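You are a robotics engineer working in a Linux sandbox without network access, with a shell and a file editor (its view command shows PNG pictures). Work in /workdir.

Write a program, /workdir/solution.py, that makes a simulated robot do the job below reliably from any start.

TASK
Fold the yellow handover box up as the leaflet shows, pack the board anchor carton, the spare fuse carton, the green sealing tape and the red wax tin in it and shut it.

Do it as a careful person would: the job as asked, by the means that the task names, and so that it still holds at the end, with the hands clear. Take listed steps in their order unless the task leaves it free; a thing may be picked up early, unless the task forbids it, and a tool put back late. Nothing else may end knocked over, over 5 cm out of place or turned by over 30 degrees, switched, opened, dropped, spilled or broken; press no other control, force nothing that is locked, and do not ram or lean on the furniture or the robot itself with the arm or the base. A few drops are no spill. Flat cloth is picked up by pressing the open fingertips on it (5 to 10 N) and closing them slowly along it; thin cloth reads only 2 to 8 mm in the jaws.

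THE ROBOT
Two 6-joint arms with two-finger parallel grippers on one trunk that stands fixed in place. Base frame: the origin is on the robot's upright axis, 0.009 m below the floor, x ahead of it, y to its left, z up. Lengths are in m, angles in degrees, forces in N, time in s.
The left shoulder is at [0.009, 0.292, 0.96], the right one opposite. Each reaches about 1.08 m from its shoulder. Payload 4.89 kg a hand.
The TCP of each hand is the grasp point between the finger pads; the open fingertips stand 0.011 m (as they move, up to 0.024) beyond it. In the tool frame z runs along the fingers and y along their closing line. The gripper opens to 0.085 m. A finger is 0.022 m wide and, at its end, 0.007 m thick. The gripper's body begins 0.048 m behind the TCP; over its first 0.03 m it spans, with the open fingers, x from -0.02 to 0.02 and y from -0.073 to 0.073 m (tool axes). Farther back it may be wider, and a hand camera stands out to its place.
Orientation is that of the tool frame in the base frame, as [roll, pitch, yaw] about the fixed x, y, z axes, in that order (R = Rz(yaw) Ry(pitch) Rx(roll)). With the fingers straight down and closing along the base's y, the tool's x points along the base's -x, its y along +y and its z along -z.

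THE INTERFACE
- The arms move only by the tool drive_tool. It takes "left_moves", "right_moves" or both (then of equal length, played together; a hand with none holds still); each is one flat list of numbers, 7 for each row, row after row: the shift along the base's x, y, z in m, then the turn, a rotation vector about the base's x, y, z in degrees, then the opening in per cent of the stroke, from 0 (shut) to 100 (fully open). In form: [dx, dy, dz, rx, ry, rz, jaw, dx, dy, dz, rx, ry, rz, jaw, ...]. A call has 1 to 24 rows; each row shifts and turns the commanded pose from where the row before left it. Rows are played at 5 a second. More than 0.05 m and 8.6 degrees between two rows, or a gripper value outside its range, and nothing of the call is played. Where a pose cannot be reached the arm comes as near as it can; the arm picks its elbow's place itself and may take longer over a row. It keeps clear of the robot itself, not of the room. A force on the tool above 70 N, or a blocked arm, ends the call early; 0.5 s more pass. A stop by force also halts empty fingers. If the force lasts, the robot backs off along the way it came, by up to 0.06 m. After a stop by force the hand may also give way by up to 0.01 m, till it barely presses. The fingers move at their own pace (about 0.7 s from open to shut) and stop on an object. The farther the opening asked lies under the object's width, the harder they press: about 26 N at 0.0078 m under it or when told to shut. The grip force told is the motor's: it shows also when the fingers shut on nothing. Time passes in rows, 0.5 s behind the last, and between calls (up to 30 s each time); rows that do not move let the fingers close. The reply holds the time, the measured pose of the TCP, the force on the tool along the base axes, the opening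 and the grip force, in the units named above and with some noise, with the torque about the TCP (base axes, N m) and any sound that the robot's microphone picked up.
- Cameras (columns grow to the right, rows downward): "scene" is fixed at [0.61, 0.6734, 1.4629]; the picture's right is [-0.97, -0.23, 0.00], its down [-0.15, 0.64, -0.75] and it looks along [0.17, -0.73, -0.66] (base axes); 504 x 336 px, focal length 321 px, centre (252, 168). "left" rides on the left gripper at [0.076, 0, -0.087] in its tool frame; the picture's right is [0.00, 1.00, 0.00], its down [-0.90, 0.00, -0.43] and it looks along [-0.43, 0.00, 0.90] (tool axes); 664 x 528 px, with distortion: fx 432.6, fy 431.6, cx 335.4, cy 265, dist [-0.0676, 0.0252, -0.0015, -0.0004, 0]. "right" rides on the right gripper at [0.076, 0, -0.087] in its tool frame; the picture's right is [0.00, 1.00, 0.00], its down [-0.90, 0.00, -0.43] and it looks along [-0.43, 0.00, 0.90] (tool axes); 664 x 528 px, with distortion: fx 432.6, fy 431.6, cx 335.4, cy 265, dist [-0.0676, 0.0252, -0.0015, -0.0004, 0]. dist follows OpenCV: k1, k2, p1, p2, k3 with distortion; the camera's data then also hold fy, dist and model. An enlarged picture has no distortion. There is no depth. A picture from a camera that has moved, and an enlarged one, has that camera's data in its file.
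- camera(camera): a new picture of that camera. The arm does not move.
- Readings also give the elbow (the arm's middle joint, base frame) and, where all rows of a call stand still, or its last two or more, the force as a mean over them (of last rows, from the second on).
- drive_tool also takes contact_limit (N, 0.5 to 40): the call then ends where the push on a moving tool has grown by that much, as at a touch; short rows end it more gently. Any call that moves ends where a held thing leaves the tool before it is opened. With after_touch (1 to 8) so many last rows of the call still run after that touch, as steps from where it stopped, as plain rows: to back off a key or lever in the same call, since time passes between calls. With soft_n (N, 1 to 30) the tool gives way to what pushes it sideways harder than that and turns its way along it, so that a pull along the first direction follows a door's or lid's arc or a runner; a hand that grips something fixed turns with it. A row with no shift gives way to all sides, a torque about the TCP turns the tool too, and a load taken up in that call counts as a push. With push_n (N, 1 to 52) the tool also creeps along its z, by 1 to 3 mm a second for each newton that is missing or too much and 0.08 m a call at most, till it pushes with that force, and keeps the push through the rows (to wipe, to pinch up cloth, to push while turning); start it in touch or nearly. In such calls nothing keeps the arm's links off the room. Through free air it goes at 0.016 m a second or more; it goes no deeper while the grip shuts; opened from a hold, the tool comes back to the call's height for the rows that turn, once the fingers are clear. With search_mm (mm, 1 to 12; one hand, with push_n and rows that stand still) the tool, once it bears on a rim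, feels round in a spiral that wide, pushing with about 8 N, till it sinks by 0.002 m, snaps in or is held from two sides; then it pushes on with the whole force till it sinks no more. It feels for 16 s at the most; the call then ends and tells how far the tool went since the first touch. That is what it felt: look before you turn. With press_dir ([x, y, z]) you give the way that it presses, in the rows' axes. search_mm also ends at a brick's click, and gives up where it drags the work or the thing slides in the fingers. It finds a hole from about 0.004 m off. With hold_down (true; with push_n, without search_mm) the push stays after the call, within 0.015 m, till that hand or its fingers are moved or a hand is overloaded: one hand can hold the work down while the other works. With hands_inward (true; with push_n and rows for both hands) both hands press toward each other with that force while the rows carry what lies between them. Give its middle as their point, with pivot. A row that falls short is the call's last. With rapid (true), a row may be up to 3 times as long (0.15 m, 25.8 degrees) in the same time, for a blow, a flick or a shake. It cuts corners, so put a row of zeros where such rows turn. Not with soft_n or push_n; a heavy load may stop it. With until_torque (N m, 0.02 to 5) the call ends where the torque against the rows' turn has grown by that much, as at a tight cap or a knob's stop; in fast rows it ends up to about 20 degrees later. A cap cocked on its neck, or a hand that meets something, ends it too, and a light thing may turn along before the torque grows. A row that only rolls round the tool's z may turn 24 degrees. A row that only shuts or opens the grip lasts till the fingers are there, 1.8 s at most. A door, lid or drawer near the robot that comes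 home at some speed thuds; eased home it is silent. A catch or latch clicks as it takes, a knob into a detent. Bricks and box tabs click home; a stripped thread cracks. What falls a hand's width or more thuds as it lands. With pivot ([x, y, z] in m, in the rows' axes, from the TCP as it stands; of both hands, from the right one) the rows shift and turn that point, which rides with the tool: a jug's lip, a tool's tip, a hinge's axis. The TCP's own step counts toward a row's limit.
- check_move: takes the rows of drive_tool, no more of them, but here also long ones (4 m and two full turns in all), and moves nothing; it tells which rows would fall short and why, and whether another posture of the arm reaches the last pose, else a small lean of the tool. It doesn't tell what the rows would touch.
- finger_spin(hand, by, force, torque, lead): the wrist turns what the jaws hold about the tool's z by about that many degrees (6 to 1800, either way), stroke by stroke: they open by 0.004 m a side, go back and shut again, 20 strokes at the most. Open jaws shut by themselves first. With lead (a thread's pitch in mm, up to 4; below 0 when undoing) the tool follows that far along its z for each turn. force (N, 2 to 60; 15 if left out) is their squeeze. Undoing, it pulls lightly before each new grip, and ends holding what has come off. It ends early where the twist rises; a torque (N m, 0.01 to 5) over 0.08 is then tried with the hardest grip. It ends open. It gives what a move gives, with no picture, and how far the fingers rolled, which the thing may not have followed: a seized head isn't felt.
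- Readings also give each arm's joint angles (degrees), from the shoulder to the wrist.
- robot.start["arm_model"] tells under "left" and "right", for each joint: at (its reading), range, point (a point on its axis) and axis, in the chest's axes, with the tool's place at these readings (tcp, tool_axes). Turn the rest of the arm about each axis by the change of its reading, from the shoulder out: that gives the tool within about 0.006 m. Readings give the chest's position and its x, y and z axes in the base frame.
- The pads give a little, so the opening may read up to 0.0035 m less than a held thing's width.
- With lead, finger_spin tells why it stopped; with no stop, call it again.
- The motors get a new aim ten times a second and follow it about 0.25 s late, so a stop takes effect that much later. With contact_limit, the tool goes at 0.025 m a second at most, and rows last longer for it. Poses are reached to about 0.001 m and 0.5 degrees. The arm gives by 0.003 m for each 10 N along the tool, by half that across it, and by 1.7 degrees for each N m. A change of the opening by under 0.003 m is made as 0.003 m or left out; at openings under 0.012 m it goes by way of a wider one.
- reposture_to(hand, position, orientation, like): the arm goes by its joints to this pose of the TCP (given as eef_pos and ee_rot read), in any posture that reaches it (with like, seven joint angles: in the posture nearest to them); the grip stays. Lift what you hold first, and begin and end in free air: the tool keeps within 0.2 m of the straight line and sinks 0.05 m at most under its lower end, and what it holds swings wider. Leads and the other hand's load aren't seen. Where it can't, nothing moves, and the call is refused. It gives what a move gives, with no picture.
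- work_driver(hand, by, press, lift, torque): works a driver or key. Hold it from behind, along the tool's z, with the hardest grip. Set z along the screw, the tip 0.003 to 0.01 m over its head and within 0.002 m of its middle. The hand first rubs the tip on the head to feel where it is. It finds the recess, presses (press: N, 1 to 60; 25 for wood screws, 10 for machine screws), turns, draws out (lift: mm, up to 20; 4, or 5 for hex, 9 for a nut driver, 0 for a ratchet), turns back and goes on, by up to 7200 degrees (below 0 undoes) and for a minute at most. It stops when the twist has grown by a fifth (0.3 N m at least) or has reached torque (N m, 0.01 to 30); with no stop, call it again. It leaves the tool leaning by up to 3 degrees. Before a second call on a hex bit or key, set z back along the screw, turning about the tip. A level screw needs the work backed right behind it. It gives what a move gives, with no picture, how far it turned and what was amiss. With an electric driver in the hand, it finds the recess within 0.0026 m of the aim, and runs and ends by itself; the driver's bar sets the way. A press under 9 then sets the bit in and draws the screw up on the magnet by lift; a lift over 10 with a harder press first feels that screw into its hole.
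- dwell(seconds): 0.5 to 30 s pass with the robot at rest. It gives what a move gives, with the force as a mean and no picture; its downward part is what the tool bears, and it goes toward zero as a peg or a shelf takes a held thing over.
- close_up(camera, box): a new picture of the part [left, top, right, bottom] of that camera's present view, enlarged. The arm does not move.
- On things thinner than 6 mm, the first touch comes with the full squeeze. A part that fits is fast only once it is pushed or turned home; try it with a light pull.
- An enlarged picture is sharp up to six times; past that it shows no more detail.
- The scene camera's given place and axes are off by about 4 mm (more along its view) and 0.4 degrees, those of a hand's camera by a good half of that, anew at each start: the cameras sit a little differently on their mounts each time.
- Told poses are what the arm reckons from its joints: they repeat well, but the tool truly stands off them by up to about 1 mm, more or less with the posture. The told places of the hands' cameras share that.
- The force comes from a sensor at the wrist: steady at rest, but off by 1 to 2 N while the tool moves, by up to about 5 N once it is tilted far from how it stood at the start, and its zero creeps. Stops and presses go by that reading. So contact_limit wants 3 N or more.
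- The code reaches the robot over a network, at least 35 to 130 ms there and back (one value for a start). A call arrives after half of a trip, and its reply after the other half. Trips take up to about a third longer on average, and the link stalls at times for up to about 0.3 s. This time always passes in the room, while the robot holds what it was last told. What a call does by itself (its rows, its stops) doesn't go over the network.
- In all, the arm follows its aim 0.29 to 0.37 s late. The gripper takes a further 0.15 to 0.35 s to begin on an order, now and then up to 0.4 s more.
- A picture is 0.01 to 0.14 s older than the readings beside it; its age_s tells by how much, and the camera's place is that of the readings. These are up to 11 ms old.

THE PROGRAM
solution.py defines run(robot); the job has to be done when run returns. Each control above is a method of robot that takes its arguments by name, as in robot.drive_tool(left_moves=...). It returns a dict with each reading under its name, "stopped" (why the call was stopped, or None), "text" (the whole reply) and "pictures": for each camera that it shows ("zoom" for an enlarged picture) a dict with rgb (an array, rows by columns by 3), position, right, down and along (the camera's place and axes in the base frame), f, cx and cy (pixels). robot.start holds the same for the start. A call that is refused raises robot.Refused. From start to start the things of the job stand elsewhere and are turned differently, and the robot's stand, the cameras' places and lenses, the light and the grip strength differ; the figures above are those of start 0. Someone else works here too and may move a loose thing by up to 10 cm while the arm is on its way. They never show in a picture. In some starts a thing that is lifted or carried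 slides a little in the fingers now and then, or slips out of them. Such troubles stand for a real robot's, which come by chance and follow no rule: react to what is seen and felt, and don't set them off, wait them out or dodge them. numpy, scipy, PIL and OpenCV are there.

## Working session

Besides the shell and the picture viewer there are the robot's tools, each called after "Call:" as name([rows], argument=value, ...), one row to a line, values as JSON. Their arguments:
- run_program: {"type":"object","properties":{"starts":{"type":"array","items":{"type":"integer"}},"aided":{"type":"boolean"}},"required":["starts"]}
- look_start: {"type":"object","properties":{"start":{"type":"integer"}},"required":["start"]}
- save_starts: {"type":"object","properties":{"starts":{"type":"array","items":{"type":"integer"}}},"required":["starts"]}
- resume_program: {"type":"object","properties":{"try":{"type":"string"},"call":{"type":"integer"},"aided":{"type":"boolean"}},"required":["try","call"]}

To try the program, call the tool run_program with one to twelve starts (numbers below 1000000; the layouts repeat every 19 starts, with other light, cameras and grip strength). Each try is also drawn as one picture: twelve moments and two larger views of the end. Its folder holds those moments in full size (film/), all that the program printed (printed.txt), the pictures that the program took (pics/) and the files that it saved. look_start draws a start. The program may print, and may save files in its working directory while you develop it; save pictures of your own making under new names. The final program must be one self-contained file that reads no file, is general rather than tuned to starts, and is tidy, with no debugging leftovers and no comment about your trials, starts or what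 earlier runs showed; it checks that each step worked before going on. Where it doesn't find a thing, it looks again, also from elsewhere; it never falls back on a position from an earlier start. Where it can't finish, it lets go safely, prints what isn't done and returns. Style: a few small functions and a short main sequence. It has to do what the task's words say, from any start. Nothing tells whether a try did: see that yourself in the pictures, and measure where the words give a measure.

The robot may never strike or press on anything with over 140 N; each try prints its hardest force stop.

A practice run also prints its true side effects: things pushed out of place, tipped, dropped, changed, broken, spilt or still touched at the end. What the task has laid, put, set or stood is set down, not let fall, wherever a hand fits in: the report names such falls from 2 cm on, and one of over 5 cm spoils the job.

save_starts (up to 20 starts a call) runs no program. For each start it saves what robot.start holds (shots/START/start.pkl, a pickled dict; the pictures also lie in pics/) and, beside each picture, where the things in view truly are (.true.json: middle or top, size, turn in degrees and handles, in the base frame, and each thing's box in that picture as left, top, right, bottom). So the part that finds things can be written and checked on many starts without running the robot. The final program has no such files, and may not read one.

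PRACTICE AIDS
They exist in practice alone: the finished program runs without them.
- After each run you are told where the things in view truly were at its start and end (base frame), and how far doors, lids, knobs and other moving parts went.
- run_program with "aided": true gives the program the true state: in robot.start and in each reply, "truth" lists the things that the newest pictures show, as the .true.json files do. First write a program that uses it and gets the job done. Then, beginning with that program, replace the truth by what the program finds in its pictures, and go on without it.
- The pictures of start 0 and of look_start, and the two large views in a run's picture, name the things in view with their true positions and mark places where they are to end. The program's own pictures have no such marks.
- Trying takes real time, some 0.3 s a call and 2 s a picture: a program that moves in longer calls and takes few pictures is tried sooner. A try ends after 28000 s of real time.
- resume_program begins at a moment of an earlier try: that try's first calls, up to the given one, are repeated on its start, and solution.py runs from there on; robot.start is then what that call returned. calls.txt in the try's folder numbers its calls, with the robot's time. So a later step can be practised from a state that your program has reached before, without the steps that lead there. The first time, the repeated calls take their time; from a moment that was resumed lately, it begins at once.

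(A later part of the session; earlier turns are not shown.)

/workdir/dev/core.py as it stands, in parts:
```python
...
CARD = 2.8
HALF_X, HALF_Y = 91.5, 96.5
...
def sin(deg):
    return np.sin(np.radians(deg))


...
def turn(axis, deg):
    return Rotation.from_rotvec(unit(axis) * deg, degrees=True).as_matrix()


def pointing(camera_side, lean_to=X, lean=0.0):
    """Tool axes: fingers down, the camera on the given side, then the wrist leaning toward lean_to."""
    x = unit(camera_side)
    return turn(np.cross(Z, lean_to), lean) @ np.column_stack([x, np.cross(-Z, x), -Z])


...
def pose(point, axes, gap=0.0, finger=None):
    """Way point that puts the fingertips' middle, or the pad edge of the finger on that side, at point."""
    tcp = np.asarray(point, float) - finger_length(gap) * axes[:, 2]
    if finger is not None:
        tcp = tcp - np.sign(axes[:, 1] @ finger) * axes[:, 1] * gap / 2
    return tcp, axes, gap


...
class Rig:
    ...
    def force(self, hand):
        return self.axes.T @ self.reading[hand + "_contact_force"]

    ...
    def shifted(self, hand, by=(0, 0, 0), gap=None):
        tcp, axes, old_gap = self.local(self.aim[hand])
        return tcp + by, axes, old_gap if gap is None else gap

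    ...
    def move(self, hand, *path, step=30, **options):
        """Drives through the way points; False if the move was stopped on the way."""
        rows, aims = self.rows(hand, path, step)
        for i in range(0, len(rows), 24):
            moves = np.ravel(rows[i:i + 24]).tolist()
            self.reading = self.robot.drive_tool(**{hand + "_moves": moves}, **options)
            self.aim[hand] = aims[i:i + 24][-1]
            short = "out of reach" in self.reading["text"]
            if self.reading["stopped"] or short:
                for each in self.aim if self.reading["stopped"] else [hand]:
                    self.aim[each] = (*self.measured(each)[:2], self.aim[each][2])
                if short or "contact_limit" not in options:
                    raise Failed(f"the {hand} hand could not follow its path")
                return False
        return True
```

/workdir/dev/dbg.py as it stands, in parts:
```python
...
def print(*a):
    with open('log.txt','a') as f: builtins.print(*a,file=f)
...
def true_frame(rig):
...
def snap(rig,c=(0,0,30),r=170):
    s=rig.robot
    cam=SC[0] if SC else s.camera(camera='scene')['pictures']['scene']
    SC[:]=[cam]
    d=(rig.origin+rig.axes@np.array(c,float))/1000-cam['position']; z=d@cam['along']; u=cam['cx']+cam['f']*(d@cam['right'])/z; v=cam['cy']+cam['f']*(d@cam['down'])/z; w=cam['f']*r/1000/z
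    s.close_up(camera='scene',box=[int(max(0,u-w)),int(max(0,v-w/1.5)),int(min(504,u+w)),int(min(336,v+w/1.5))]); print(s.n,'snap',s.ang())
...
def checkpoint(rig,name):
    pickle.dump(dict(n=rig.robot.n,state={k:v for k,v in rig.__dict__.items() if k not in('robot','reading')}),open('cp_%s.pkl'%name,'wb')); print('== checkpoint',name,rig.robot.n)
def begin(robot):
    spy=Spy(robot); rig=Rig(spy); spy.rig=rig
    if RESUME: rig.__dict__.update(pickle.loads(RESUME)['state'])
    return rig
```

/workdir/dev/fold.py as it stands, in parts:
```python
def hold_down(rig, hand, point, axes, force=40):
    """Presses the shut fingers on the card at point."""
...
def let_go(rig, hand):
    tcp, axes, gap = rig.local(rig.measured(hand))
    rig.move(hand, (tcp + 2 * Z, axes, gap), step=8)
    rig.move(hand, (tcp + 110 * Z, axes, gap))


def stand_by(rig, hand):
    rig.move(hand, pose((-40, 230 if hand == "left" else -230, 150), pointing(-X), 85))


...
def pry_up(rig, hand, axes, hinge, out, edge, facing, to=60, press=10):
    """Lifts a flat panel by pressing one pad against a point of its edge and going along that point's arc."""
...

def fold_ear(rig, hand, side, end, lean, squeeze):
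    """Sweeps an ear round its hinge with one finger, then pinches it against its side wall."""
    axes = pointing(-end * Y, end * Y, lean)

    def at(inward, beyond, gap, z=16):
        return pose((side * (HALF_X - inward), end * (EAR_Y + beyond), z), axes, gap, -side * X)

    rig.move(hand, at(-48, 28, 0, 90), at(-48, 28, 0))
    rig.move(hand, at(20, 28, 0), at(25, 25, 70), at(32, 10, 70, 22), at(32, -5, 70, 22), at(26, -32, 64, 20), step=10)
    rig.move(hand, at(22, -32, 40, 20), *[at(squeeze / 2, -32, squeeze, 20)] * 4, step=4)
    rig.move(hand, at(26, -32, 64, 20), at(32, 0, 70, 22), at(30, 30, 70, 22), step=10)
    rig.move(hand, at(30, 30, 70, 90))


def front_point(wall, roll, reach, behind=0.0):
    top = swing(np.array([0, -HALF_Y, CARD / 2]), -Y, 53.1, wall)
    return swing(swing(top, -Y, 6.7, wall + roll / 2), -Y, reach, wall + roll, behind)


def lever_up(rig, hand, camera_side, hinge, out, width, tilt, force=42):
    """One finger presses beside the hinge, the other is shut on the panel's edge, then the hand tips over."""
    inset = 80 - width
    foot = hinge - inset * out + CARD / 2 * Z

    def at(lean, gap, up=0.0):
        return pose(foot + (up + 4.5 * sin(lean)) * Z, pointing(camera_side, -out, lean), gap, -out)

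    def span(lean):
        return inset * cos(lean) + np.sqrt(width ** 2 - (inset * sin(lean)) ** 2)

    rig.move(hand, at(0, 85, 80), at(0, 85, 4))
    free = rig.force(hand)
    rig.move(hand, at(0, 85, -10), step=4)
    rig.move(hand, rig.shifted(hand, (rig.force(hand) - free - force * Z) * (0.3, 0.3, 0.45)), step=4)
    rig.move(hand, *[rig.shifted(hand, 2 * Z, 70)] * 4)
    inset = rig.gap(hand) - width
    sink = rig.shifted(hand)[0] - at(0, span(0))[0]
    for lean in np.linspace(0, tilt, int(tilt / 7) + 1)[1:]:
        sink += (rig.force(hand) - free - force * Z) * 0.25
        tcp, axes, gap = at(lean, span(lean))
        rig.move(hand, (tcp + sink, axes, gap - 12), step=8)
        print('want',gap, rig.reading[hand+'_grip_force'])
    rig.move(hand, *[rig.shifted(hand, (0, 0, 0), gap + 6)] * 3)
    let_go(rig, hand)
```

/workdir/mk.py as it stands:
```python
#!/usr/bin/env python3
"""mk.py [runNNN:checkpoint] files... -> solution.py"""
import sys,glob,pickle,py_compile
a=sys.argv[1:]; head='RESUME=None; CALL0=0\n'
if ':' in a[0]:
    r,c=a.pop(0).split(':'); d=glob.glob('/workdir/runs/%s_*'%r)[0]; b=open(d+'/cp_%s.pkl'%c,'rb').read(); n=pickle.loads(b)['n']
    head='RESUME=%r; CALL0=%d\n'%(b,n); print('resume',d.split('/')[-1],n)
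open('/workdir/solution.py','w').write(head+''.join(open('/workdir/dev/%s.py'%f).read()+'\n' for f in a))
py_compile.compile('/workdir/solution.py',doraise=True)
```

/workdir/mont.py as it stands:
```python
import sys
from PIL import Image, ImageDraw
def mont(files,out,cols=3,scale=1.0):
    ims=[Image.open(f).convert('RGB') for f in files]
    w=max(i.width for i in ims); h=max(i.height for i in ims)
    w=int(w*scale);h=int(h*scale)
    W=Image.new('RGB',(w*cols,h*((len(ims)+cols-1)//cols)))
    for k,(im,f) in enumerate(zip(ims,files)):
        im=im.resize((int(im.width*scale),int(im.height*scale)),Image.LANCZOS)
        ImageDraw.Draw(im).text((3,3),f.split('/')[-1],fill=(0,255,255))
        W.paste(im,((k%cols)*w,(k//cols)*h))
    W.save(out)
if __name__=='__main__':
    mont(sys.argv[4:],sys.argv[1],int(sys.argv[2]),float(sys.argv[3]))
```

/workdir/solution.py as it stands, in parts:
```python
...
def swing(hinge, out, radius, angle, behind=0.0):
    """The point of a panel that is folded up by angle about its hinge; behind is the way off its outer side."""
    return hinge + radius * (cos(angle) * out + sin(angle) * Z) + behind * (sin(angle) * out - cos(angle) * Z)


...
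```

Call:
run_program(starts=[7], aided=true)

```text
start 7: the program crashed; ended at 13 s after 10 calls; force stops 0; side effects: spares lid is still touched; picture: runs/017_start7/film.png
truly, at the start (base frame, m): yellow handover box middle [0.736, 0.188, 0.739], turned 10.0 degrees; board anchor carton middle [0.86, -0.182, 0.76], turned -172.0 degrees; yellow handover box inside top [0.735, 0.189, 0.741], turned 10.0 degrees; spare fuse carton middle [0.942, -0.078, 0.76], turned -166.0 degrees; green sealing tape middle [0.844, -0.097, 0.759], turned -169.0 degrees; red wax tin middle [0.958, -0.163, 0.76], turned -169.0 degrees; yellow handover box lid middle [0.695, 0.426, 0.739], turned to 0.0 degrees (shut 90.0, open 0.0); yellow handover box back wall middle [0.715, 0.309, 0.739], turned to -0.0 degrees (shut 90.0, open 0.0); yellow handover box left lid wing middle [0.588, 0.411, 0.739], turned to 0.0 degrees (shut 90.0, open 0.0); yellow handover box left back ear middle [0.599, 0.289, 0.739], turned to 0.0 degrees (shut 90.0, open 0.0); yellow handover box right lid wing middle [0.801, 0.447, 0.739], turned to 0.0 degrees (shut 90.0, open 0.0); yellow handover box lid flap middle [0.676, 0.537, 0.739], turned to 0.0 degrees (shut 90.0, open 0.0); yellow handover box right back ear middle [0.831, 0.328, 0.739], turned to 0.0 degrees (shut 90.0, open 0.0); yellow handover box left front ear middle [0.64, 0.047, 0.739], turned to -0.0 degrees (shut 90.0, open 0.0); yellow handover box left side middle [0.619, 0.168, 0.739], turned to 0.0 degrees (shut 90.0, open 0.0); yellow handover box inner wall middle [0.766, 0.008, 0.739], turned to -0.0 degrees (shut 90.0, open 0.0)
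truly, at the end (base frame, m): yellow handover box middle [0.741, 0.188, 0.739], turned 10.0 degrees; board anchor carton middle [0.86, -0.182, 0.76], turned -172.0 degrees; yellow handover box inside top [0.741, 0.19, 0.741], turned 10.0 degrees; spare fuse carton middle [0.942, -0.078, 0.76], turned -166.0 degrees; green sealing tape middle [0.844, -0.097, 0.759], turned -169.0 degrees; red wax tin middle [0.958, -0.163, 0.76], turned -169.0 degrees; yellow handover box right lid wing middle [0.805, 0.448, 0.743], turned to 8.6 degrees (shut 90.0, open 0.0); yellow handover box lid middle [0.7, 0.426, 0.739], turned to 0.0 degrees (shut 90.0, open 0.0); yellow handover box right back ear middle [0.836, 0.329, 0.739], turned to 0.0 degrees (shut 90.0, open 0.0); yellow handover box lid flap middle [0.68, 0.537, 0.739], turned to 0.1 degrees (shut 90.0, open 0.0); yellow handover box back wall middle [0.72, 0.309, 0.739], turned to -0.0 degrees (shut 90.0, open 0.0); yellow handover box left lid wing middle [0.593, 0.411, 0.739], turned to 0.0 degrees (shut 90.0, open 0.0); yellow handover box left back ear middle [0.604, 0.289, 0.739], turned to 0.0 degrees (shut 90.0, open 0.0); yellow handover box right side middle [0.858, 0.208, 0.739], turned to 0.0 degrees (shut 90.0, open 0.0); yellow handover box left side middle [0.625, 0.168, 0.739], turned to 0.0 degrees (shut 90.0, open 0.0); yellow handover box left front ear middle [0.646, 0.047, 0.739], turned to 0.0 degrees (shut 90.0, open 0.0)
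truly, parts that move: yellow handover box lid turns from 90 (shut) to 0 (open) degrees: 0 at the start, 0 to 0.1 on the way, 0 at the end; yellow handover box back wall turns from 90 (shut) to 0 (open) degrees: -0 at the start, -0.1 to -0 on the way, -0 at the end; yellow handover box left lid wing turns from 90 (shut) to 0 (open) degrees: 0 at the start, 0 to 0 on the way, 0 at the end; yellow handover box left back ear turns from 90 (shut) to 0 (open) degrees: 0 at the start, 0 to 0 on the way, 0 at the end; yellow handover box right lid wing turns from 90 (shut) to 0 (open) degrees: 0 at the start, 0 to 25.8 on the way, 8.6 at the end; yellow handover box lid flap turns from 90 (shut) to 0 (open) degrees: 0 at the start, 0 to 0.1 on the way, 0.1 at the end; yellow handover box right back ear turns from 90 (shut) to 0 (open) degrees: 0 at the start, 0 to 0 on the way, 0 at the end; yellow handover box left front ear turns from 90 (shut) to 0 (open) degrees: -0 at the start, -0 to -0 on the way, 0 at the end
Traceback (most recent call last):
  File "solution.py", line 298, in run
    lever_up(rig,'left',Y,H(87,240),X,42,42); snap(rig,(0,200,0),250); true_frame(rig)
    ~~~~~~~~^^^^^^^^^^^^^^^^^^^^^^^^^^^^^^^^
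  File "solution.py", line 230, in lever_up
    rig.move(hand, (tcp + sink, axes, gap - 12), step=8)
    ~~~~~~~~^^^^^^^^^^^^^^^^^^^^^^^^^^^^^^^^^^^^^^^^^^^^
  File "solution.py", line 108, in move
    raise Failed(f"the {hand} hand could not follow its path")
<run_path>.Failed: the left hand could not follow its path
```

```bash
cd /workdir && ./lg
```

```text
3 snap | -0,0,1 y0.0 t0 
4 L 90.8,240.4,6.5 g85.2 F -0.2,-0.2,0.5 | -0,0,1 y0.0 t0  
5 L 90.9,240.7,0.9 g85.6 F -4.6,0.3,17.2 | -0,0,1 y0.0 t0  
6 L 90.5,240.7,0.4 g86.0 F -8.9,1.0,39.6 | -0,0,1 y0.0 t0  
7 L 92.3,240.6,0.6 g80.4 F 0.9,-0.5,37.0 | -0,0,1 y0.0 t0  
8 L 92.0,240.5,5.7 g80.0 F 1.5,-1.1,38.6 | -0,0,1 y0.0 t0 rlw=12 
want 79.85223928961616 34.5
9 L 92.2,240.6,10.8 g74.4 F 3.6,-0.8,41.2 | -0,0,1 y0.0 t0 rlw=26 
want 78.21908734884832 31.0
10 L 88.3,240.8,-3.1 g64.4 F -0.6,-1.3,4.7 | 5,-1,1 y0.0 t0 rlw=9 stopped in row 1 (left hand): the held thing left the tool; the commanded pose is now the measured one
```

```bash
cd /workdir && python3 - <<'EOF'
s=open('dev/fold.py').read()
s=s[:s.index('def lever_up')]
s=s.replace("def fold_ear(rig, hand, side, end, lean, squeeze):","def fold_ear(rig, hand, side, end, axes, squeeze):").replace("    axes = pointing(-end * Y, end * Y, lean)\n\n","")
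open('dev/fold.py','w').write(s)
EOF
cat > dev/x3.py <<'EOF'
def run(robot):
    rig=begin(robot)
    stand_by(rig,'left'); let_go(rig,'right')
    hold_down(rig,'right',(0,-185),pointing(-X,-Y,30),25); snap(rig); true_frame(rig)
    for s in (1,-1):
        fold_ear(rig,'left',s,-1,pointing(Y,Y,3 if s>0 else 12),14); snap(rig)
    stand_by(rig,'left'); let_go(rig,'right'); stand_by(rig,'right'); snap(rig); true_frame(rig)
    hold_down(rig,'left',(0,0),pointing(-X,Y,40))
    checkpoint(rig,'ears')
    H=np.array([0,-HALF_Y,CARD/2])
    snap(rig,(0,-140,20),100)
    pry_up(rig,'right',pointing(-Y,-X,15),H,-Y,np.array([-85,-188,CARD/2]),-X,to=38,press=7)
    rig.move('right',rig.shifted('right',40*Z)); stand_by(rig,'right'); snap(rig,(0,-140,20),100)
    checkpoint(rig,'pried')
EOF
./mk.py 015:backears core fold dbg x3
```

```text
resume 015_start7 80
```

Call:
resume_program(try="015_start7", call=80, aided=true)

```text
start 7: the program ran to its end; ended at 221 s after 56 calls; force stops 0; side effects: spares is still touched; picture: runs/018_start7/film.png
truly, at the start (base frame, m): yellow handover box middle [0.736, 0.188, 0.739], turned 10.0 degrees; board anchor carton middle [0.86, -0.182, 0.76], turned -172.0 degrees; yellow handover box inside top [0.735, 0.189, 0.741], turned 10.0 degrees; spare fuse carton middle [0.942, -0.078, 0.76], turned -166.0 degrees; green sealing tape middle [0.844, -0.097, 0.759], turned -169.0 degrees; red wax tin middle [0.958, -0.163, 0.76], turned -169.0 degrees; yellow handover box lid middle [0.695, 0.426, 0.739], turned to 0.0 degrees (shut 90.0, open 0.0); yellow handover box back wall middle [0.715, 0.309, 0.739], turned to -0.0 degrees (shut 90.0, open 0.0); yellow handover box left lid wing middle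 [0.588, 0.411, 0.739], turned to 0.0 degrees (shut 90.0, open 0.0); yellow handover box left back ear middle [0.599, 0.289, 0.739], turned to 0.0 degrees (shut 90.0, open 0.0); yellow handover box right lid wing middle [0.801, 0.447, 0.739], turned to 0.0 degrees (shut 90.0, open 0.0); yellow handover box lid flap middle [0.676, 0.537, 0.739], turned to 0.0 degrees (shut 90.0, open 0.0); yellow handover box right back ear middle [0.831, 0.328, 0.739], turned to 0.0 degrees (shut 90.0, open 0.0); yellow handover box left front ear middle [0.64, 0.047, 0.739], turned to -0.0 degrees (shut 90.0, open 0.0); yellow handover box left side middle [0.619, 0.168, 0.739], turned to 0.0 degrees (shut 90.0, open 0.0); yellow handover box inner wall middle [0.766, 0.008, 0.739], turned to -0.0 degrees (shut 90.0, open 0.0)
truly, at the end (base frame, m): yellow handover box middle [0.738, 0.188, 0.739], turned 11.0 degrees; board anchor carton middle [0.86, -0.182, 0.76], turned -172.0 degrees; yellow handover box inside top [0.737, 0.19, 0.741], turned 11.0 degrees; spare fuse carton middle [0.942, -0.078, 0.76], turned -166.0 degrees; green sealing tape middle [0.844, -0.097, 0.759], turned -169.0 degrees; red wax tin middle [0.958, -0.163, 0.76], turned -169.0 degrees; yellow handover box left side middle [0.641, 0.168, 0.765], turned to 73.3 degrees (shut 90.0, open 0.0); yellow handover box right side middle [0.834, 0.207, 0.765], turned to 74.9 degrees (shut 90.0, open 0.0); yellow handover box left back ear middle [0.649, 0.268, 0.773], turned to 85.1 degrees (shut 90.0, open 0.0); yellow handover box right back ear middle [0.788, 0.297, 0.773], turned to 83.3 degrees (shut 90.0, open 0.0); yellow handover box back wall middle [0.713, 0.309, 0.739], turned to 0.0 degrees (shut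 90.0, open 0.0); yellow handover box left front ear middle [0.686, 0.083, 0.773], turned to 91.3 degrees (shut 90.0, open 0.0); yellow handover box right front ear middle [0.825, 0.111, 0.773], turned to 90.5 degrees (shut 90.0, open 0.0); yellow handover box front wall middle [0.762, 0.068, 0.745], turned to 12.3 degrees (shut 90.0, open 0.0); yellow handover box inner wall middle [0.773, 0.011, 0.759], turned to 1.0 degrees (shut 90.0, open 0.0); yellow handover box wall top middle [0.768, 0.039, 0.751], turned to 0.7 degrees (shut 90.0, open 0.0)
truly, parts that move: yellow handover box lid turns from 90 (shut) to 0 (open) degrees: 0 at the start, 0 to 0 on the way, -0 at the end; yellow handover box back wall turns from 90 (shut) to 0 (open) degrees: -0 at the start, -0.1 to -0 on the way, 0 at the end; yellow handover box left lid wing turns from 90 (shut) to 0 (open) degrees: 0 at the start, 0 to 0 on the way, 0 at the end; yellow handover box left back ear turns from 90 (shut) to 0 (open) degrees: 0 at the start, 0 to 85.1 on the way, 85.1 at the end; yellow handover box right lid wing turns from 90 (shut) to 0 (open) degrees: 0 at the start, 0 to 0 on the way, 0 at the end; yellow handover box lid flap turns from 90 (shut) to 0 (open) degrees: 0 at the start, 0 to 0 on the way, 0 at the end; yellow handover box right back ear turns from 90 (shut) to 0 (open) degrees: 0 at the start, 0 to 83.4 on the way, 83.3 at the end; yellow handover box left front ear turns from 90 (shut) to 0 (open) degrees: -0 at the start, -14.5 to 170.3 on the way, 91.3 at the end
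```

```bash
cd /workdir && ./lg
```

```text
82 L -39.8,231.4,149.4 g84.0 F 0.6,-0.3,0.5 | 0,-0,1 y0.0 t0 lbe=85 lfe=-14 ls=73 rfe=-19 rs=76 
83 R 0.2,-49.8,10.7 g0.0 F -1.4,-1.0,2.7 | 0,-0,1 y0.0 t0  
84 R 0.2,-49.8,119.6 g0.0 F -2.0,-0.5,1.9 | 0,-0,1 y0.0 t0  
85 R 0.3,-185.4,15.3 g0.0 F -1.2,0.1,1.7 | 0,-0,1 y0.0 t0  
86 R 0.3,-185.2,4.9 g0.0 F -1.2,-0.3,2.6 | 0,-0,1 y0.0 t0  stopped in row 9 (right hand): touch
87 R 0.3,-185.3,4.0 g0.0 F -3.3,-0.2,9.2 | 0,-0,1 y0.0 t0  
88 R 0.5,-185.2,3.4 g0.0 F -5.2,1.4,20.9 | 0,-0,1 y0.0 t0  
89 R 0.5,-185.2,3.3 g0.0 F -2.8,-0.2,24.2 | 0,-0,1 y0.0 t0  
90 R 0.5,-185.2,3.3 g0.0 F -3.1,-0.3,25.9 | 0,-0,1 y0.0 t0  
92 snap | 0,-0,1 y0.0 t0 rbe=83
93 L 138.4,-121.2,16.6 g0.0 F 0.8,-0.5,0.2 | 0,0,1 y0.0 t0  
94 L 96.1,-61.4,20.1 g63.6 F -0.5,-0.3,1.1 | 0,0,1 y0.0 t0 rfe=145 
95 L 90.3,-61.6,20.1 g14.0 F 0.3,-1.0,0.2 | 0,0,1 y0.0 t0 rfe=169 rs=85 
96 L 95.5,-123.7,22.1 g70.0 F 0.0,0.8,0.8 | 0,0,1 y0.0 t0 rfe=91 rs=75 
97 L 96.0,-123.1,90.4 g70.0 F -0.0,-0.6,0.0 | 0,0,1 y0.0 t0  
98 snap | 0,0,1 y0.0 t0 
99 L -140.7,-121.8,16.5 g0.0 F -0.0,0.5,0.8 | 0,0,1 y0.0 t0  
100 L -98.6,-62.2,19.7 g63.6 F 0.7,-0.3,1.0 | 0,0,1 y0.0 t0 lfe=148 ls=75 
101 L -92.2,-61.8,20.1 g14.4 F 0.1,-0.7,0.4 | 0,0,1 y0.0 t0 lfe=170 ls=82 
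102 L -97.6,-123.7,22.1 g70.0 F 0.3,0.7,0.4 | 0,0,1 y0.0 t0 lfe=91 ls=73 
103 L -97.3,-122.9,90.3 g70.0 F 0.6,0.2,0.5 | 0,0,1 y0.0 t0  
104 snap | 0,0,1 y0.0 t0 
105 L -40.4,229.4,150.5 g83.6 F -0.1,-0.2,0.6 | 0,0,1 y0.0 t0  
106 R 0.2,-185.5,4.9 g0.0 F -1.0,0.5,2.4 | 0,0,1 y0.0 t0  
107 R 0.1,-185.5,112.6 g0.0 F -1.0,-0.1,1.0 | 0,0,1 y0.0 t0  
108 R -40.4,-230.7,149.8 g85.2 F -0.5,0.8,-0.4 | 0,0,1 y0.0 t0  
109 snap | 0,0,1 y0.0 t0 
110 L -0.2,-0.9,16.1 g0.0 F 1.2,0.6,0.7 | 0,0,1 y0.0 t0  
111 L -0.0,-0.9,5.2 g0.0 F 1.3,0.7,1.3 | 0,0,1 y0.0 t0  stopped in row 9 (left hand): touch
112 L 0.1,-0.9,4.6 g0.0 F -3.7,0.2,19.3 | 0,0,1 y0.0 t0  
113 L 0.2,-0.9,4.7 g0.0 F -2.3,0.7,32.4 | 0,0,1 y0.0 t0  
114 L 0.1,-0.9,4.8 g0.0 F -1.5,-1.3,41.0 | 0,0,1 y0.0 t0  
115 L 0.2,-0.9,4.8 g0.0 F -0.7,0.3,43.3 | 0,0,1 y0.0 t0  
== checkpoint ears 115
116 snap | 0,0,1 y0.0 t0 
117 R -51.0,-187.4,15.7 g85.2 F 1.5,-0.7,-0.6 | 0,0,1 y0.0 t0  
118 R -51.3,-188.0,10.9 g85.6 F -1.7,-1.4,6.5 | 0,0,1 y0.0 t0  
119 R -42.2,-188.1,11.3 g85.6 F -11.5,-0.3,7.0 | 1,1,1 y0.0 t0  
120 R -41.9,-188.2,11.3 g85.6 F -11.5,-0.5,5.4 | 1,1,1 y0.0 t0  
121 R -41.4,-187.6,18.4 g85.6 F -9.0,-4.1,-1.8 | 1,1,1 y0.0 t0 fw=5 
122 R -39.3,-185.5,30.5 g85.2 F 1.1,-0.5,-1.0 | 1,1,1 y1.0 t0 fw=0 
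123 R -50.4,-188.0,15.2 g85.2 F 0.5,0.2,-0.9 | 1,1,1 y1.0 t0  
124 R -50.3,-187.3,11.5 g85.6 F -1.2,0.0,6.1 | 1,1,1 y1.0 t0  
125 R -41.3,-187.7,11.3 g85.6 F -9.4,-1.4,5.4 | 1,1,1 y1.0 t0  
126 R -40.6,-187.6,11.0 g85.6 F -13.0,-1.3,4.9 | 1,1,1 y1.0 t0  
127 R -39.7,-187.5,18.8 g85.6 F -8.3,-1.2,-2.4 | 2,1,1 y1.0 t0 fw=6 iw=-1 
128 R -39.3,-185.9,28.2 g85.6 F -8.1,-1.4,-2.9 | 2,1,1 y1.0 t0 fw=11 iw=1 wt=2 
129 R -39.0,-183.0,37.8 g85.6 F -8.1,-1.0,-3.7 | 2,1,1 y1.0 t0 fw=17 iw=2 wt=4 
130 R -39.2,-179.2,47.3 g85.6 F -7.4,-1.0,-3.3 | 2,1,1 y1.0 t0 fw=24 
131 R -38.9,-174.4,56.2 g85.6 F -7.6,-0.3,-4.6 | 2,1,1 y1.0 t0 fw=32 
132 R -38.5,-168.6,63.9 g85.6 F -7.6,1.1,-5.2 | 2,1,1 y1.0 t0 fw=38 
133 R -53.1,-168.8,67.0 g85.2 F 1.5,0.1,-0.6 | 2,1,1 y1.0 t0 fw=12 iw=1 wt=1 
134 R -53.2,-168.9,107.8 g85.2 F 1.3,-0.5,-0.6 | 2,1,1 y1.0 t0  
135 R -39.1,-229.9,150.5 g85.2 F 0.1,0.1,-0.3 | 2,1,1 y1.0 t0  
136 snap | 2,1,1 y1.0 t0 
== checkpoint pried 136
```

```bash
cd /workdir && cat > dev/x4.py <<'EOF'
def run(robot):
    rig=begin(robot); h='right'
    let_go(rig,'left'); hold_down(rig,'left',(0,60),pointing(-X,Y,40)); snap(rig); true_frame(rig)
    lam=15
    def tool(tip): return turn(-X,tip)@pointing(-X,-X,lam)
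    def at(point,tip,gap,back=0,up=0):
        R=turn(-X,tip)
        return pose(point+R@np.array([0,-back,11*sin(lam)-up]),tool(tip),gap,Y)
    def edge(w,a,gap,push=3): return at(front_point(w,a,49.7,1.4)+push*Y,12,gap,13.5,15)
    def face(w,a,tip,gap): return at(front_point(w,a,35,6.4),tip,gap,5,5)
    rig.move(h,at(np.array([0,-215,110]),12,0,13.5),edge(12,0,0,-10)); snap(rig,(0,-110,30),110)
    for w,a in ((15,5),(22,15),(28,30),(30,50),(30,65)): rig.move(h,edge(w,a,0),step=5)
    snap(rig,(0,-110,30),110)
    for w,a,t,g in ((35,80,8,0),(50,90,4,20),(70,90,0,50),(88,90,0,50)): rig.move(h,face(w,a,t,g),step=5)
    snap(rig,(0,-110,30),110)
    checkpoint(rig,'over')
    for y,z,g in ((-62,45,50),(-64,32,38),(-72,22,27),(-80,18,19),(-86,16,13),(-88.5,16,6)):
        p=at(np.array([0,y,z]),0,max(g,10)); p=(p[0],p[1],g); rig.move(h,p,p,p,step=4)
    snap(rig,(0,-110,30),110)
    p=rig.shifted(h,gap=25); rig.move(h,p,p,p); rig.move(h,rig.shifted(h,100*Z)); stand_by(rig,h); snap(rig,(0,-90,30),110)
    checkpoint(rig,'front')
EOF
./mk.py 018:pried core fold dbg x4
```

```text
resume 018_start7 136
```

Call:
resume_program(try="018_start7", call=136, aided=true)

```text
start 7: the program crashed; ended at 255 s after 26 calls; force stops 0; side effects: spares is still touched; spares inner is still touched; picture: runs/019_start7/film.png
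truly, at the start (base frame, m): yellow handover box middle [0.736, 0.188, 0.739], turned 10.0 degrees; board anchor carton middle [0.86, -0.182, 0.76], turned -172.0 degrees; yellow handover box inside top [0.735, 0.189, 0.741], turned 10.0 degrees; spare fuse carton middle [0.942, -0.078, 0.76], turned -166.0 degrees; green sealing tape middle [0.844, -0.097, 0.759], turned -169.0 degrees; red wax tin middle [0.958, -0.163, 0.76], turned -169.0 degrees; yellow handover box lid middle [0.695, 0.426, 0.739], turned to 0.0 degrees (shut 90.0, open 0.0); yellow handover box back wall middle [0.715, 0.309, 0.739], turned to -0.0 degrees (shut 90.0, open 0.0); yellow handover box left lid wing middle [0.588, 0.411, 0.739], turned to 0.0 degrees (shut 90.0, open 0.0); yellow handover box left back ear middle [0.599, 0.289, 0.739], turned to 0.0 degrees (shut 90.0, open 0.0); yellow handover box right lid wing middle [0.801, 0.447, 0.739], turned to 0.0 degrees (shut 90.0, open 0.0); yellow handover box lid flap middle [0.676, 0.537, 0.739], turned to 0.0 degrees (shut 90.0, open 0.0); yellow handover box right back ear middle [0.831, 0.328, 0.739], turned to 0.0 degrees (shut 90.0, open 0.0); yellow handover box left front ear middle [0.64, 0.047, 0.739], turned to -0.0 degrees (shut 90.0, open 0.0); yellow handover box left side middle [0.619, 0.168, 0.739], turned to 0.0 degrees (shut 90.0, open 0.0); yellow handover box inner wall middle [0.766, 0.008, 0.739], turned to -0.0 degrees (shut 90.0, open 0.0)
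truly, at the end (base frame, m): yellow handover box middle [0.738, 0.189, 0.739], turned 11.0 degrees; board anchor carton middle [0.86, -0.182, 0.76], turned -172.0 degrees; yellow handover box inside top [0.738, 0.191, 0.741], turned 11.0 degrees; spare fuse carton middle [0.942, -0.078, 0.76], turned -166.0 degrees; green sealing tape middle [0.844, -0.097, 0.759], turned -169.0 degrees; red wax tin middle [0.958, -0.163, 0.76], turned -169.0 degrees; yellow handover box inner wall middle [0.756, 0.101, 0.793], turned to 7.4 degrees (shut 90.0, open 0.0); yellow handover box wall top middle [0.762, 0.073, 0.787], turned to 99.8 degrees (shut 90.0, open 0.0); yellow handover box back wall middle [0.714, 0.31, 0.739], turned to 0.0 degrees (shut 90.0, open 0.0); yellow handover box front wall middle [0.76, 0.082, 0.763], turned to 61.3 degrees (shut 90.0, open 0.0); yellow handover box left back ear middle [0.656, 0.27, 0.769], turned to 85.1 degrees (shut 90.0, open 0.0); yellow handover box right back ear middle [0.783, 0.297, 0.768], turned to 83.3 degrees (shut 90.0, open 0.0); yellow handover box left front ear middle [0.689, 0.096, 0.769], turned to 112.6 degrees (shut 90.0, open 0.0); yellow handover box right front ear middle [0.82, 0.12, 0.768], turned to 108.9 degrees (shut 90.0, open 0.0); yellow handover box left side middle [0.646, 0.171, 0.766], turned to 84.0 degrees (shut 90.0, open 0.0); yellow handover box right side middle [0.83, 0.208, 0.766], turned to 85.0 degrees (shut 90.0, open 0.0)
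truly, parts that move: yellow handover box lid turns from 90 (shut) to 0 (open) degrees: 0 at the start, 0 to 0 on the way, -0 at the end; yellow handover box back wall turns from 90 (shut) to 0 (open) degrees: -0 at the start, -0.1 to -0 on the way, 0 at the end; yellow handover box left lid wing turns from 90 (shut) to 0 (open) degrees: 0 at the start, 0 to 0 on the way, 0 at the end; yellow handover box left back ear turns from 90 (shut) to 0 (open) degrees: 0 at the start, 0 to 85.1 on the way, 85.1 at the end; yellow handover box right lid wing turns from 90 (shut) to 0 (open) degrees: 0 at the start, 0 to 0 on the way, 0 at the end; yellow handover box lid flap turns from 90 (shut) to 0 (open) degrees: 0 at the start, 0 to 0 on the way, 0 at the end; yellow handover box right back ear turns from 90 (shut) to 0 (open) degrees: 0 at the start, 0 to 83.4 on the way, 83.3 at the end; yellow handover box left front ear turns from 90 (shut) to 0 (open) degrees: -0 at the start, -14.5 to 170.3 on the way, 112.6 at the end
Traceback (most recent call last):
  File "solution.py", line 285, in run
    p=at(np.array([0,y,z]),0,max(g,10)); p=(p[0],p[1],g); rig.move(h,p,p,p,step=4)
                                                          ~~~~~~~~^^^^^^^^^^^^^^^^
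  File "solution.py", line 108, in move
    raise Failed(f"the {hand} hand could not follow its path")
<run_path>.Failed: the right hand could not follow its path
```

```bash
cd /workdir && ./lg
```

```text
138 L 1.3,-0.2,7.0 g0.0 F 1.4,0.3,0.6 | 2,1,1 y1.0 t0 fw=12 iw=1 lbe=85 lfe=91 ls=73 rbe=83 rfe=90 rs=75 
139 L 1.2,0.1,115.7 g0.0 F 0.7,0.8,-0.5 | 2,1,1 y1.0 t0  
140 L -0.1,60.6,16.1 g0.0 F 0.8,0.9,0.1 | 2,1,1 y1.0 t0  
141 L 0.1,60.7,5.3 g0.0 F 1.4,0.7,1.3 | 2,1,1 y1.0 t0  stopped in row 9 (left hand): touch
142 L 0.1,60.7,4.6 g0.0 F -2.5,0.4,17.0 | 2,1,1 y1.0 t0  
143 L 0.0,60.7,4.7 g0.0 F -3.2,0.1,35.7 | 2,1,1 y1.0 t0  
144 L 0.1,60.7,4.7 g0.0 F -0.6,0.4,39.6 | 2,1,1 y1.0 t0  
145 L 0.1,60.7,4.7 g0.0 F -0.9,0.2,39.3 | 2,1,1 y1.0 t0  
147 snap | 2,1,1 y1.0 t0 
148 R -1.1,-230.0,13.8 g0.0 F 1.3,-0.3,-0.7 | 0,-0,1 y0.0 t0  
149 snap | 0,-0,1 y0.0 t0 
150 R -0.6,-217.9,25.4 g0.0 F -1.1,-8.8,1.1 | 0,-0,1 y0.0 t0 fw=14 
151 R -0.1,-209.0,46.5 g0.0 F 0.0,-7.6,1.2 | 0,-0,1 y0.0 t0 fw=21 iw=6 wt=6 
152 R -0.2,-192.5,67.3 g0.0 F -0.6,-8.9,5.1 | 0,-0,1 y0.0 t0 fw=27 iw=14 wt=14 
153 R -0.3,-170.9,75.9 g0.0 F 1.8,-4.5,2.1 | 1,1,1 y0.0 t0 fw=25 iw=15 wt=40 
154 R -0.3,-156.7,77.9 g0.0 F 0.5,-3.4,1.9 | 1,1,1 y0.0 t0 wt=54 
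155 snap | 1,1,1 y0.0 t0 
156 R -0.8,-138.1,73.1 g0.0 F 1.3,-2.5,1.7 | 1,1,1 y0.0 t0 wt=73 
157 R -0.7,-123.2,76.1 g19.6 F 1.2,-2.9,-0.4 | 1,1,1 y0.0 t0 fw=40 iw=13 wt=80 
158 R -1.3,-112.1,74.5 g50.4 F 2.0,-1.9,1.5 | 1,1,1 y0.0 t0 fw=55 iw=12 wt=83 
159 R -0.2,-89.5,67.6 g51.6 F 2.7,-2.3,2.7 | 1,1,1 y0.0 t0 fw=66 lfe=104 ls=74 rfe=102 
160 snap | 1,1,1 y0.0 t0 
== checkpoint over 160
161 R 0.5,-87.7,58.1 g53.2 F 1.8,-3.0,15.5 | 1,1,1 y0.0 t0 fw=59 iw=9 lfe=98 ls=75 rfe=96 rs=77 wt=89 
162 R 1.4,-87.1,56.3 g39.6 F 0.9,-2.0,4.8 | 1,1,1 y0.0 t0 fw=61 iw=7 lfe=113 ls=84 rfe=109 rs=85 wt=100 stopped in row 6 (right hand): the held thing left the tool; the commanded pose is now the measured one
```

```bash
cd /workdir && python3 mont.py tmp/m.png 3 1 $(ls runs/019_start7/pics/*zoom*.png | tail -3)
```

```text
(no output)
```

View /workdir/tmp/m.png

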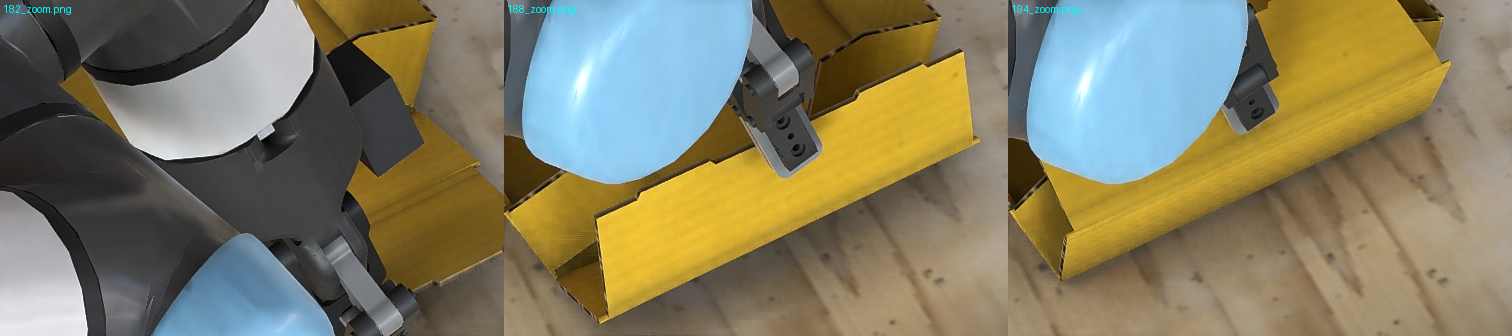

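```bash
cd /workdir && python3 - <<'EOF'
s=open('dev/core.py').read()
s=s.replace('''                if short or "contact_limit" not in options:''','''                if short or "contact_limit" not in options and "left the tool" not in self.reading["text"]:''')
open('dev/core.py','w').write(s)
EOF
cat > dev/x4.py <<'EOF'
def run(robot):
    rig=begin(robot); h='right'
    let_go(rig,'left'); hold_down(rig,'left',(0,60),pointing(-X,Y,40))
    rig.move('left',*[rig.shifted('left')]*3,push_n=40,press_dir=[0,0,-1],hold_down=True)
    snap(rig); true_frame(rig)
    lam=15
    def tool(tip): return turn(-X,tip)@pointing(-X,-X,lam)
    def at(point,tip,gap,back=0,up=0):
        R=turn(-X,tip)
        return pose(point+R@np.array([0,-back,11*sin(lam)-up]),tool(tip),gap,Y)
    def edge(w,a,gap,push=3): return at(front_point(w,a,49.7,1.4)+push*Y,12,gap,13.5,15)
    def face(w,a,tip,gap): return at(front_point(w,a,35,6.4),tip,gap,5,5)
    def both(i,o):
        d=np.subtract(i,o); return at(np.array([0,*i]),-np.degrees(np.arctan2(d[1],d[0])),np.hypot(*d))
    rig.move(h,at(np.array([0,-215,110]),12,0,13.5),edge(12,0,0,-10))
    rig.move(h,*[edge(w,a,0) for w,a in ((15,5),(22,15),(28,30),(30,50),(30,65))],step=5)
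    for w,a,t,g in ((35,80,0,0),(45,90,-15,0)): rig.move(h,face(w,a,t,g),step=5)
    for i,o in (((-100,68),(-155,33)),((-88,66),(-128,38)),((-72,64),(-110,42)),((-58,61),(-98,44))): rig.move(h,both(i,o),step=5)
    snap(rig,(0,-110,30),110)
    checkpoint(rig,'over')
    for i,o in (((-57,48),(-98,40)),((-60,36),(-98,34)),((-67,26),(-98,26)),((-76,20),(-98,20)),((-83,16),(-98,16)),((-88,16),(-98,16)),((-92.5,16),(-93.5,16))):
        p=both(i,o)
        for k in range(3):
            if rig.move(h,p,p,step=4): break
            print('holder',rig.force('left'))
    snap(rig,(0,-110,30),110)
    p=rig.shifted(h,gap=25); rig.move(h,p,p,p); rig.move(h,rig.shifted(h,100*Z)); stand_by(rig,h); snap(rig,(0,-90,30),110)
    checkpoint(rig,'front')
EOF
./mk.py 018:pried core fold dbg x4
```

```text
resume 018_start7 136
```

Call:
resume_program(try="018_start7", call=136, aided=true)

```text
start 7: the program ran to its end; ended at 270 s after 34 calls; force stops 0; side effects: spares is still touched; picture: runs/020_start7/film.png
truly, at the start (base frame, m): yellow handover box middle [0.736, 0.188, 0.739], turned 10.0 degrees; board anchor carton middle [0.86, -0.182, 0.76], turned -172.0 degrees; yellow handover box inside top [0.735, 0.189, 0.741], turned 10.0 degrees; spare fuse carton middle [0.942, -0.078, 0.76], turned -166.0 degrees; green sealing tape middle [0.844, -0.097, 0.759], turned -169.0 degrees; red wax tin middle [0.958, -0.163, 0.76], turned -169.0 degrees; yellow handover box lid middle [0.695, 0.426, 0.739], turned to 0.0 degrees (shut 90.0, open 0.0); yellow handover box back wall middle [0.715, 0.309, 0.739], turned to -0.0 degrees (shut 90.0, open 0.0); yellow handover box left lid wing middle [0.588, 0.411, 0.739], turned to 0.0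 degrees (shut 90.0, open 0.0); yellow handover box left back ear middle [0.599, 0.289, 0.739], turned to 0.0 degrees (shut 90.0, open 0.0); yellow handover box right lid wing middle [0.801, 0.447, 0.739], turned to 0.0 degrees (shut 90.0, open 0.0); yellow handover box lid flap middle [0.676, 0.537, 0.739], turned to 0.0 degrees (shut 90.0, open 0.0); yellow handover box right back ear middle [0.831, 0.328, 0.739], turned to 0.0 degrees (shut 90.0, open 0.0); yellow handover box left front ear middle [0.64, 0.047, 0.739], turned to -0.0 degrees (shut 90.0, open 0.0); yellow handover box left side middle [0.619, 0.168, 0.739], turned to 0.0 degrees (shut 90.0, open 0.0); yellow handover box inner wall middle [0.766, 0.008, 0.739], turned to -0.0 degrees (shut 90.0, open 0.0)
truly, at the end (base frame, m): yellow handover box middle [0.738, 0.188, 0.739], turned 11.0 degrees; board anchor carton middle [0.86, -0.182, 0.76], turned -172.0 degrees; yellow handover box inside top [0.738, 0.19, 0.741], turned 11.0 degrees; spare fuse carton middle [0.942, -0.078, 0.76], turned -166.0 degrees; green sealing tape middle [0.844, -0.097, 0.759], turned -169.0 degrees; red wax tin middle [0.958, -0.163, 0.76], turned -169.0 degrees; yellow handover box left side middle [0.642, 0.169, 0.765], turned to 76.3 degrees (shut 90.0, open 0.0); yellow handover box right side middle [0.833, 0.208, 0.765], turned to 77.5 degrees (shut 90.0, open 0.0); yellow handover box inner wall middle [0.761, 0.073, 0.812], turned to 12.7 degrees (shut 90.0, open 0.0); yellow handover box wall top middle [0.764, 0.062, 0.785], turned to 49.1 degrees (shut 90.0, open 0.0); yellow handover box left front ear middle [0.689, 0.084, 0.772], turned to 91.3 degrees (shut 90.0, open 0.0); yellow handover box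 right front ear middle [0.824, 0.111, 0.772], turned to 90.6 degrees (shut 90.0, open 0.0); yellow handover box front wall middle [0.76, 0.077, 0.76], turned to 51.9 degrees (shut 90.0, open 0.0); yellow handover box left lid wing middle [0.584, 0.407, 0.739], turned to 0.0 degrees (shut 90.0, open 0.0); spares board middle [0.901, -0.13, 0.744], turned -169.0 degrees; box leaflet middle [1.059, 0.247, 0.871], turned -68.0 degrees
truly, parts that move: yellow handover box lid turns from 90 (shut) to 0 (open) degrees: 0 at the start, 0 to 0 on the way, 0 at the end; yellow handover box back wall turns from 90 (shut) to 0 (open) degrees: -0 at the start, -0 to -0 on the way, -0 at the end; yellow handover box left lid wing turns from 90 (shut) to 0 (open) degrees: 0 at the start, 0 to 0 on the way, 0 at the end; yellow handover box left back ear turns from 90 (shut) to 0 (open) degrees: 0 at the start, 0 to 0 on the way, 0 at the end; yellow handover box right lid wing turns from 90 (shut) to 0 (open) degrees: 0 at the start, 0 to 0 on the way, 0 at the end; yellow handover box lid flap turns from 90 (shut) to 0 (open) degrees: 0 at the start, 0 to 0 on the way, 0 at the end; yellow handover box right back ear turns from 90 (shut) to 0 (open) degrees: 0 at the start, 0 to 0 on the way, 0 at the end; yellow handover box left front ear turns from 90 (shut) to 0 (open) degrees: -0 at the start, -0 to 136.2 on the way, 91.3 at the end
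```

```bash
cd /workdir && ./lg | tail -n +8; python3 mont.py tmp/m.png 3 1 $(ls runs/020_start7/pics/*zoom*.png | tail -3)
```

```text
145 L 0.1,60.7,4.7 g0.0 F -0.9,0.2,39.3 | 2,1,1 y1.0 t0  
146 L 0.1,60.7,4.7 g0.0 F -1.0,0.2,41.5 | 2,1,1 y1.0 t0  
148 snap | 2,1,1 y1.0 t0 
149 R -0.9,-230.1,14.2 g0.0 F 0.9,-1.0,-0.1 | 0,0,1 y0.0 t0  
150 R -0.2,-157.0,77.9 g0.0 F 0.5,-3.4,1.0 | 0,0,1 y0.0 t0 fw=25 iw=14 wt=54 
151 R -0.4,-138.9,72.4 g0.0 F 1.8,-3.0,1.9 | 0,0,1 y0.0 t0 iw=13 wt=72 
152 R -0.8,-119.0,73.5 g0.0 F 0.6,-2.6,1.2 | 0,0,1 y0.0 t0 fw=37 iw=10 wt=78 
153 R -0.9,-129.5,54.5 g65.6 F -1.7,-2.5,3.5 | 0,0,1 y0.0 t0 fw=42 iw=9 wt=90 
154 R -0.5,-113.1,58.3 g49.2 F -1.4,-8.7,8.3 | 0,0,1 y0.0 t0 fw=47 iw=8 wt=93 
155 R -0.4,-92.2,59.0 g42.8 F -1.4,-1.8,5.5 | 0,1,1 y0.0 t0 fw=78 iw=5 lfe=106 ls=74 rfe=104 rs=76 wt=78 
156 R -0.3,-80.0,56.9 g42.4 F -0.3,-3.4,2.6 | 0,1,1 y0.0 t0 fw=90 lfe=124 ls=79 rfe=122 rs=80 wt=75 
157 snap | 0,1,1 y0.0 t0 
== checkpoint over 157
158 R -0.3,-77.2,56.9 g43.2 F -0.9,-0.5,17.1 | 0,1,1 y0.0 t0 fw=94 iw=8 lfe=132 ls=83 rfe=129 rs=83 wt=74 
159 R -0.3,-74.9,59.7 g37.2 F -0.6,-3.1,3.0 | 0,1,1 y0.0 t0 fw=93 iw=7 ls=84 rfe=130 rs=85 wt=77 stopped in row 4 (right hand): the held thing left the tool; the commanded pose is now the measured one
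holder [-0.40092554  1.60600707 41.5       ]
160 R -0.1,-74.6,57.9 g40.0 F -7.0,0.8,36.2 | 0,1,1 y0.0 t0 iw=13 lfe=133 ls=85 rs=85 wt=74 
161 R -0.0,-75.8,57.1 g37.2 F -10.3,3.1,48.8 | 0,1,1 y0.0 t0 fw=92 iw=26 ls=86 rs=86 wt=66 
162 R 0.4,-76.4,57.1 g36.4 F -11.2,13.5,56.8 | 0,1,1 y0.0 t0  
163 R 0.3,-77.9,56.7 g36.8 F -10.7,16.7,61.6 | 0,0,1 y0.0 t0 iw=27 ls=88 rfe=130 rs=87 
164 R 0.5,-78.5,55.9 g36.0 F -6.9,21.7,60.2 | 0,0,1 y0.0 t0 lfe=134 ls=89 rs=89 wt=67 
165 R 0.8,-79.7,55.6 g34.0 F -9.3,18.9,61.7 | 0,0,1 y0.0 t0 lfe=136 ls=91 rfe=132 rs=90 wt=68 
166 snap | 0,0,1 y0.0 t0 
167 R 0.6,-81.5,55.2 g32.4 F -9.2,14.8,62.4 | 0,0,1 y0.0 t0 fw=91 iw=26 wt=71 
168 R 0.3,-92.4,91.9 g23.6 F 0.6,-0.6,-0.9 | 0,0,1 y0.0 t0 fw=68 iw=14 lfe=93 ls=77 rfe=92 rs=78 wt=58 stopped in row 4 (right hand): the held thing left the tool; the commanded pose is now the measured one
169 R -39.7,-230.3,149.9 g85.2 F -0.0,0.3,0.3 | 0,0,1 y0.0 t0 fw=52 iw=13 lfe=91 rfe=91 wt=49 
170 snap | 0,0,1 y0.0 t0 
== checkpoint front 170
```

View /workdir/tmp/m.png

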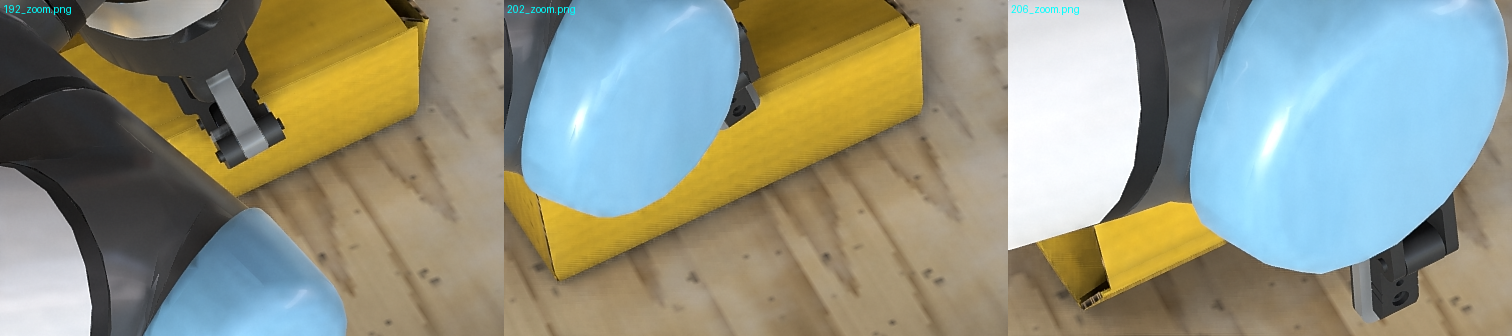

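```bash
cd /workdir
python3 - <<'EOF'
s=open('dev/x4.py').read()
a=s.index("    for w,a,t,g in"); b=s.index("        p=both(i,o)")
s=s[:a]+'''    rig.move(h,face(35,80,0,0),face(35,75,-30,0),step=5)
    def fo(w,a):
        return front_point(w,a,40,2)[1:], swing(np.array([0,-HALF_Y,1.4]),-Y,42,w,1.4)[1:]
    rig.move(h,both(fo(35,70)[0],(-172,30)),step=5)
    for w,a in ((45,65),(60,60),(75,55),(90,50)): rig.move(h,both(*fo(w,a)),step=5)
    snap(rig,(0,-110,30),110)
    checkpoint(rig,'over')
    for i,o in (fo(90,65),fo(90,80),fo(90,95),((-53,48),(-98,40)),((-57,36),(-98,34)),((-65,26),(-98,26)),((-76,20),(-98,20)),((-83,16),(-98,16)),((-88,16),(-98,16)),((-92.5,16),(-93.5,16))):
        if rig.force(h)[2]>35: break
'''+s[b:]
open('dev/x4.py','w').write(s)
EOF
./mk.py 018:pried core fold dbg x4; python3 - <<'EOF'
import sys; sys.path.insert(0,'/workdir')
from solution import *
for w,a in ((35,70),(45,65),(60,60),(75,55),(90,50),(90,65),(90,80),(90,95)):
    i,o=front_point(w,a,40,2)[1:], swing(np.array([0,-HALF_Y,1.4]),-Y,42,w,1.4)[1:]; d=i-o
    print(w,a,i.round(),o.round(),np.degrees(np.arctan2(d[1],d[0])).round(),np.hypot(*d).round())
EOF
```

```text
resume 018_start7 136
```

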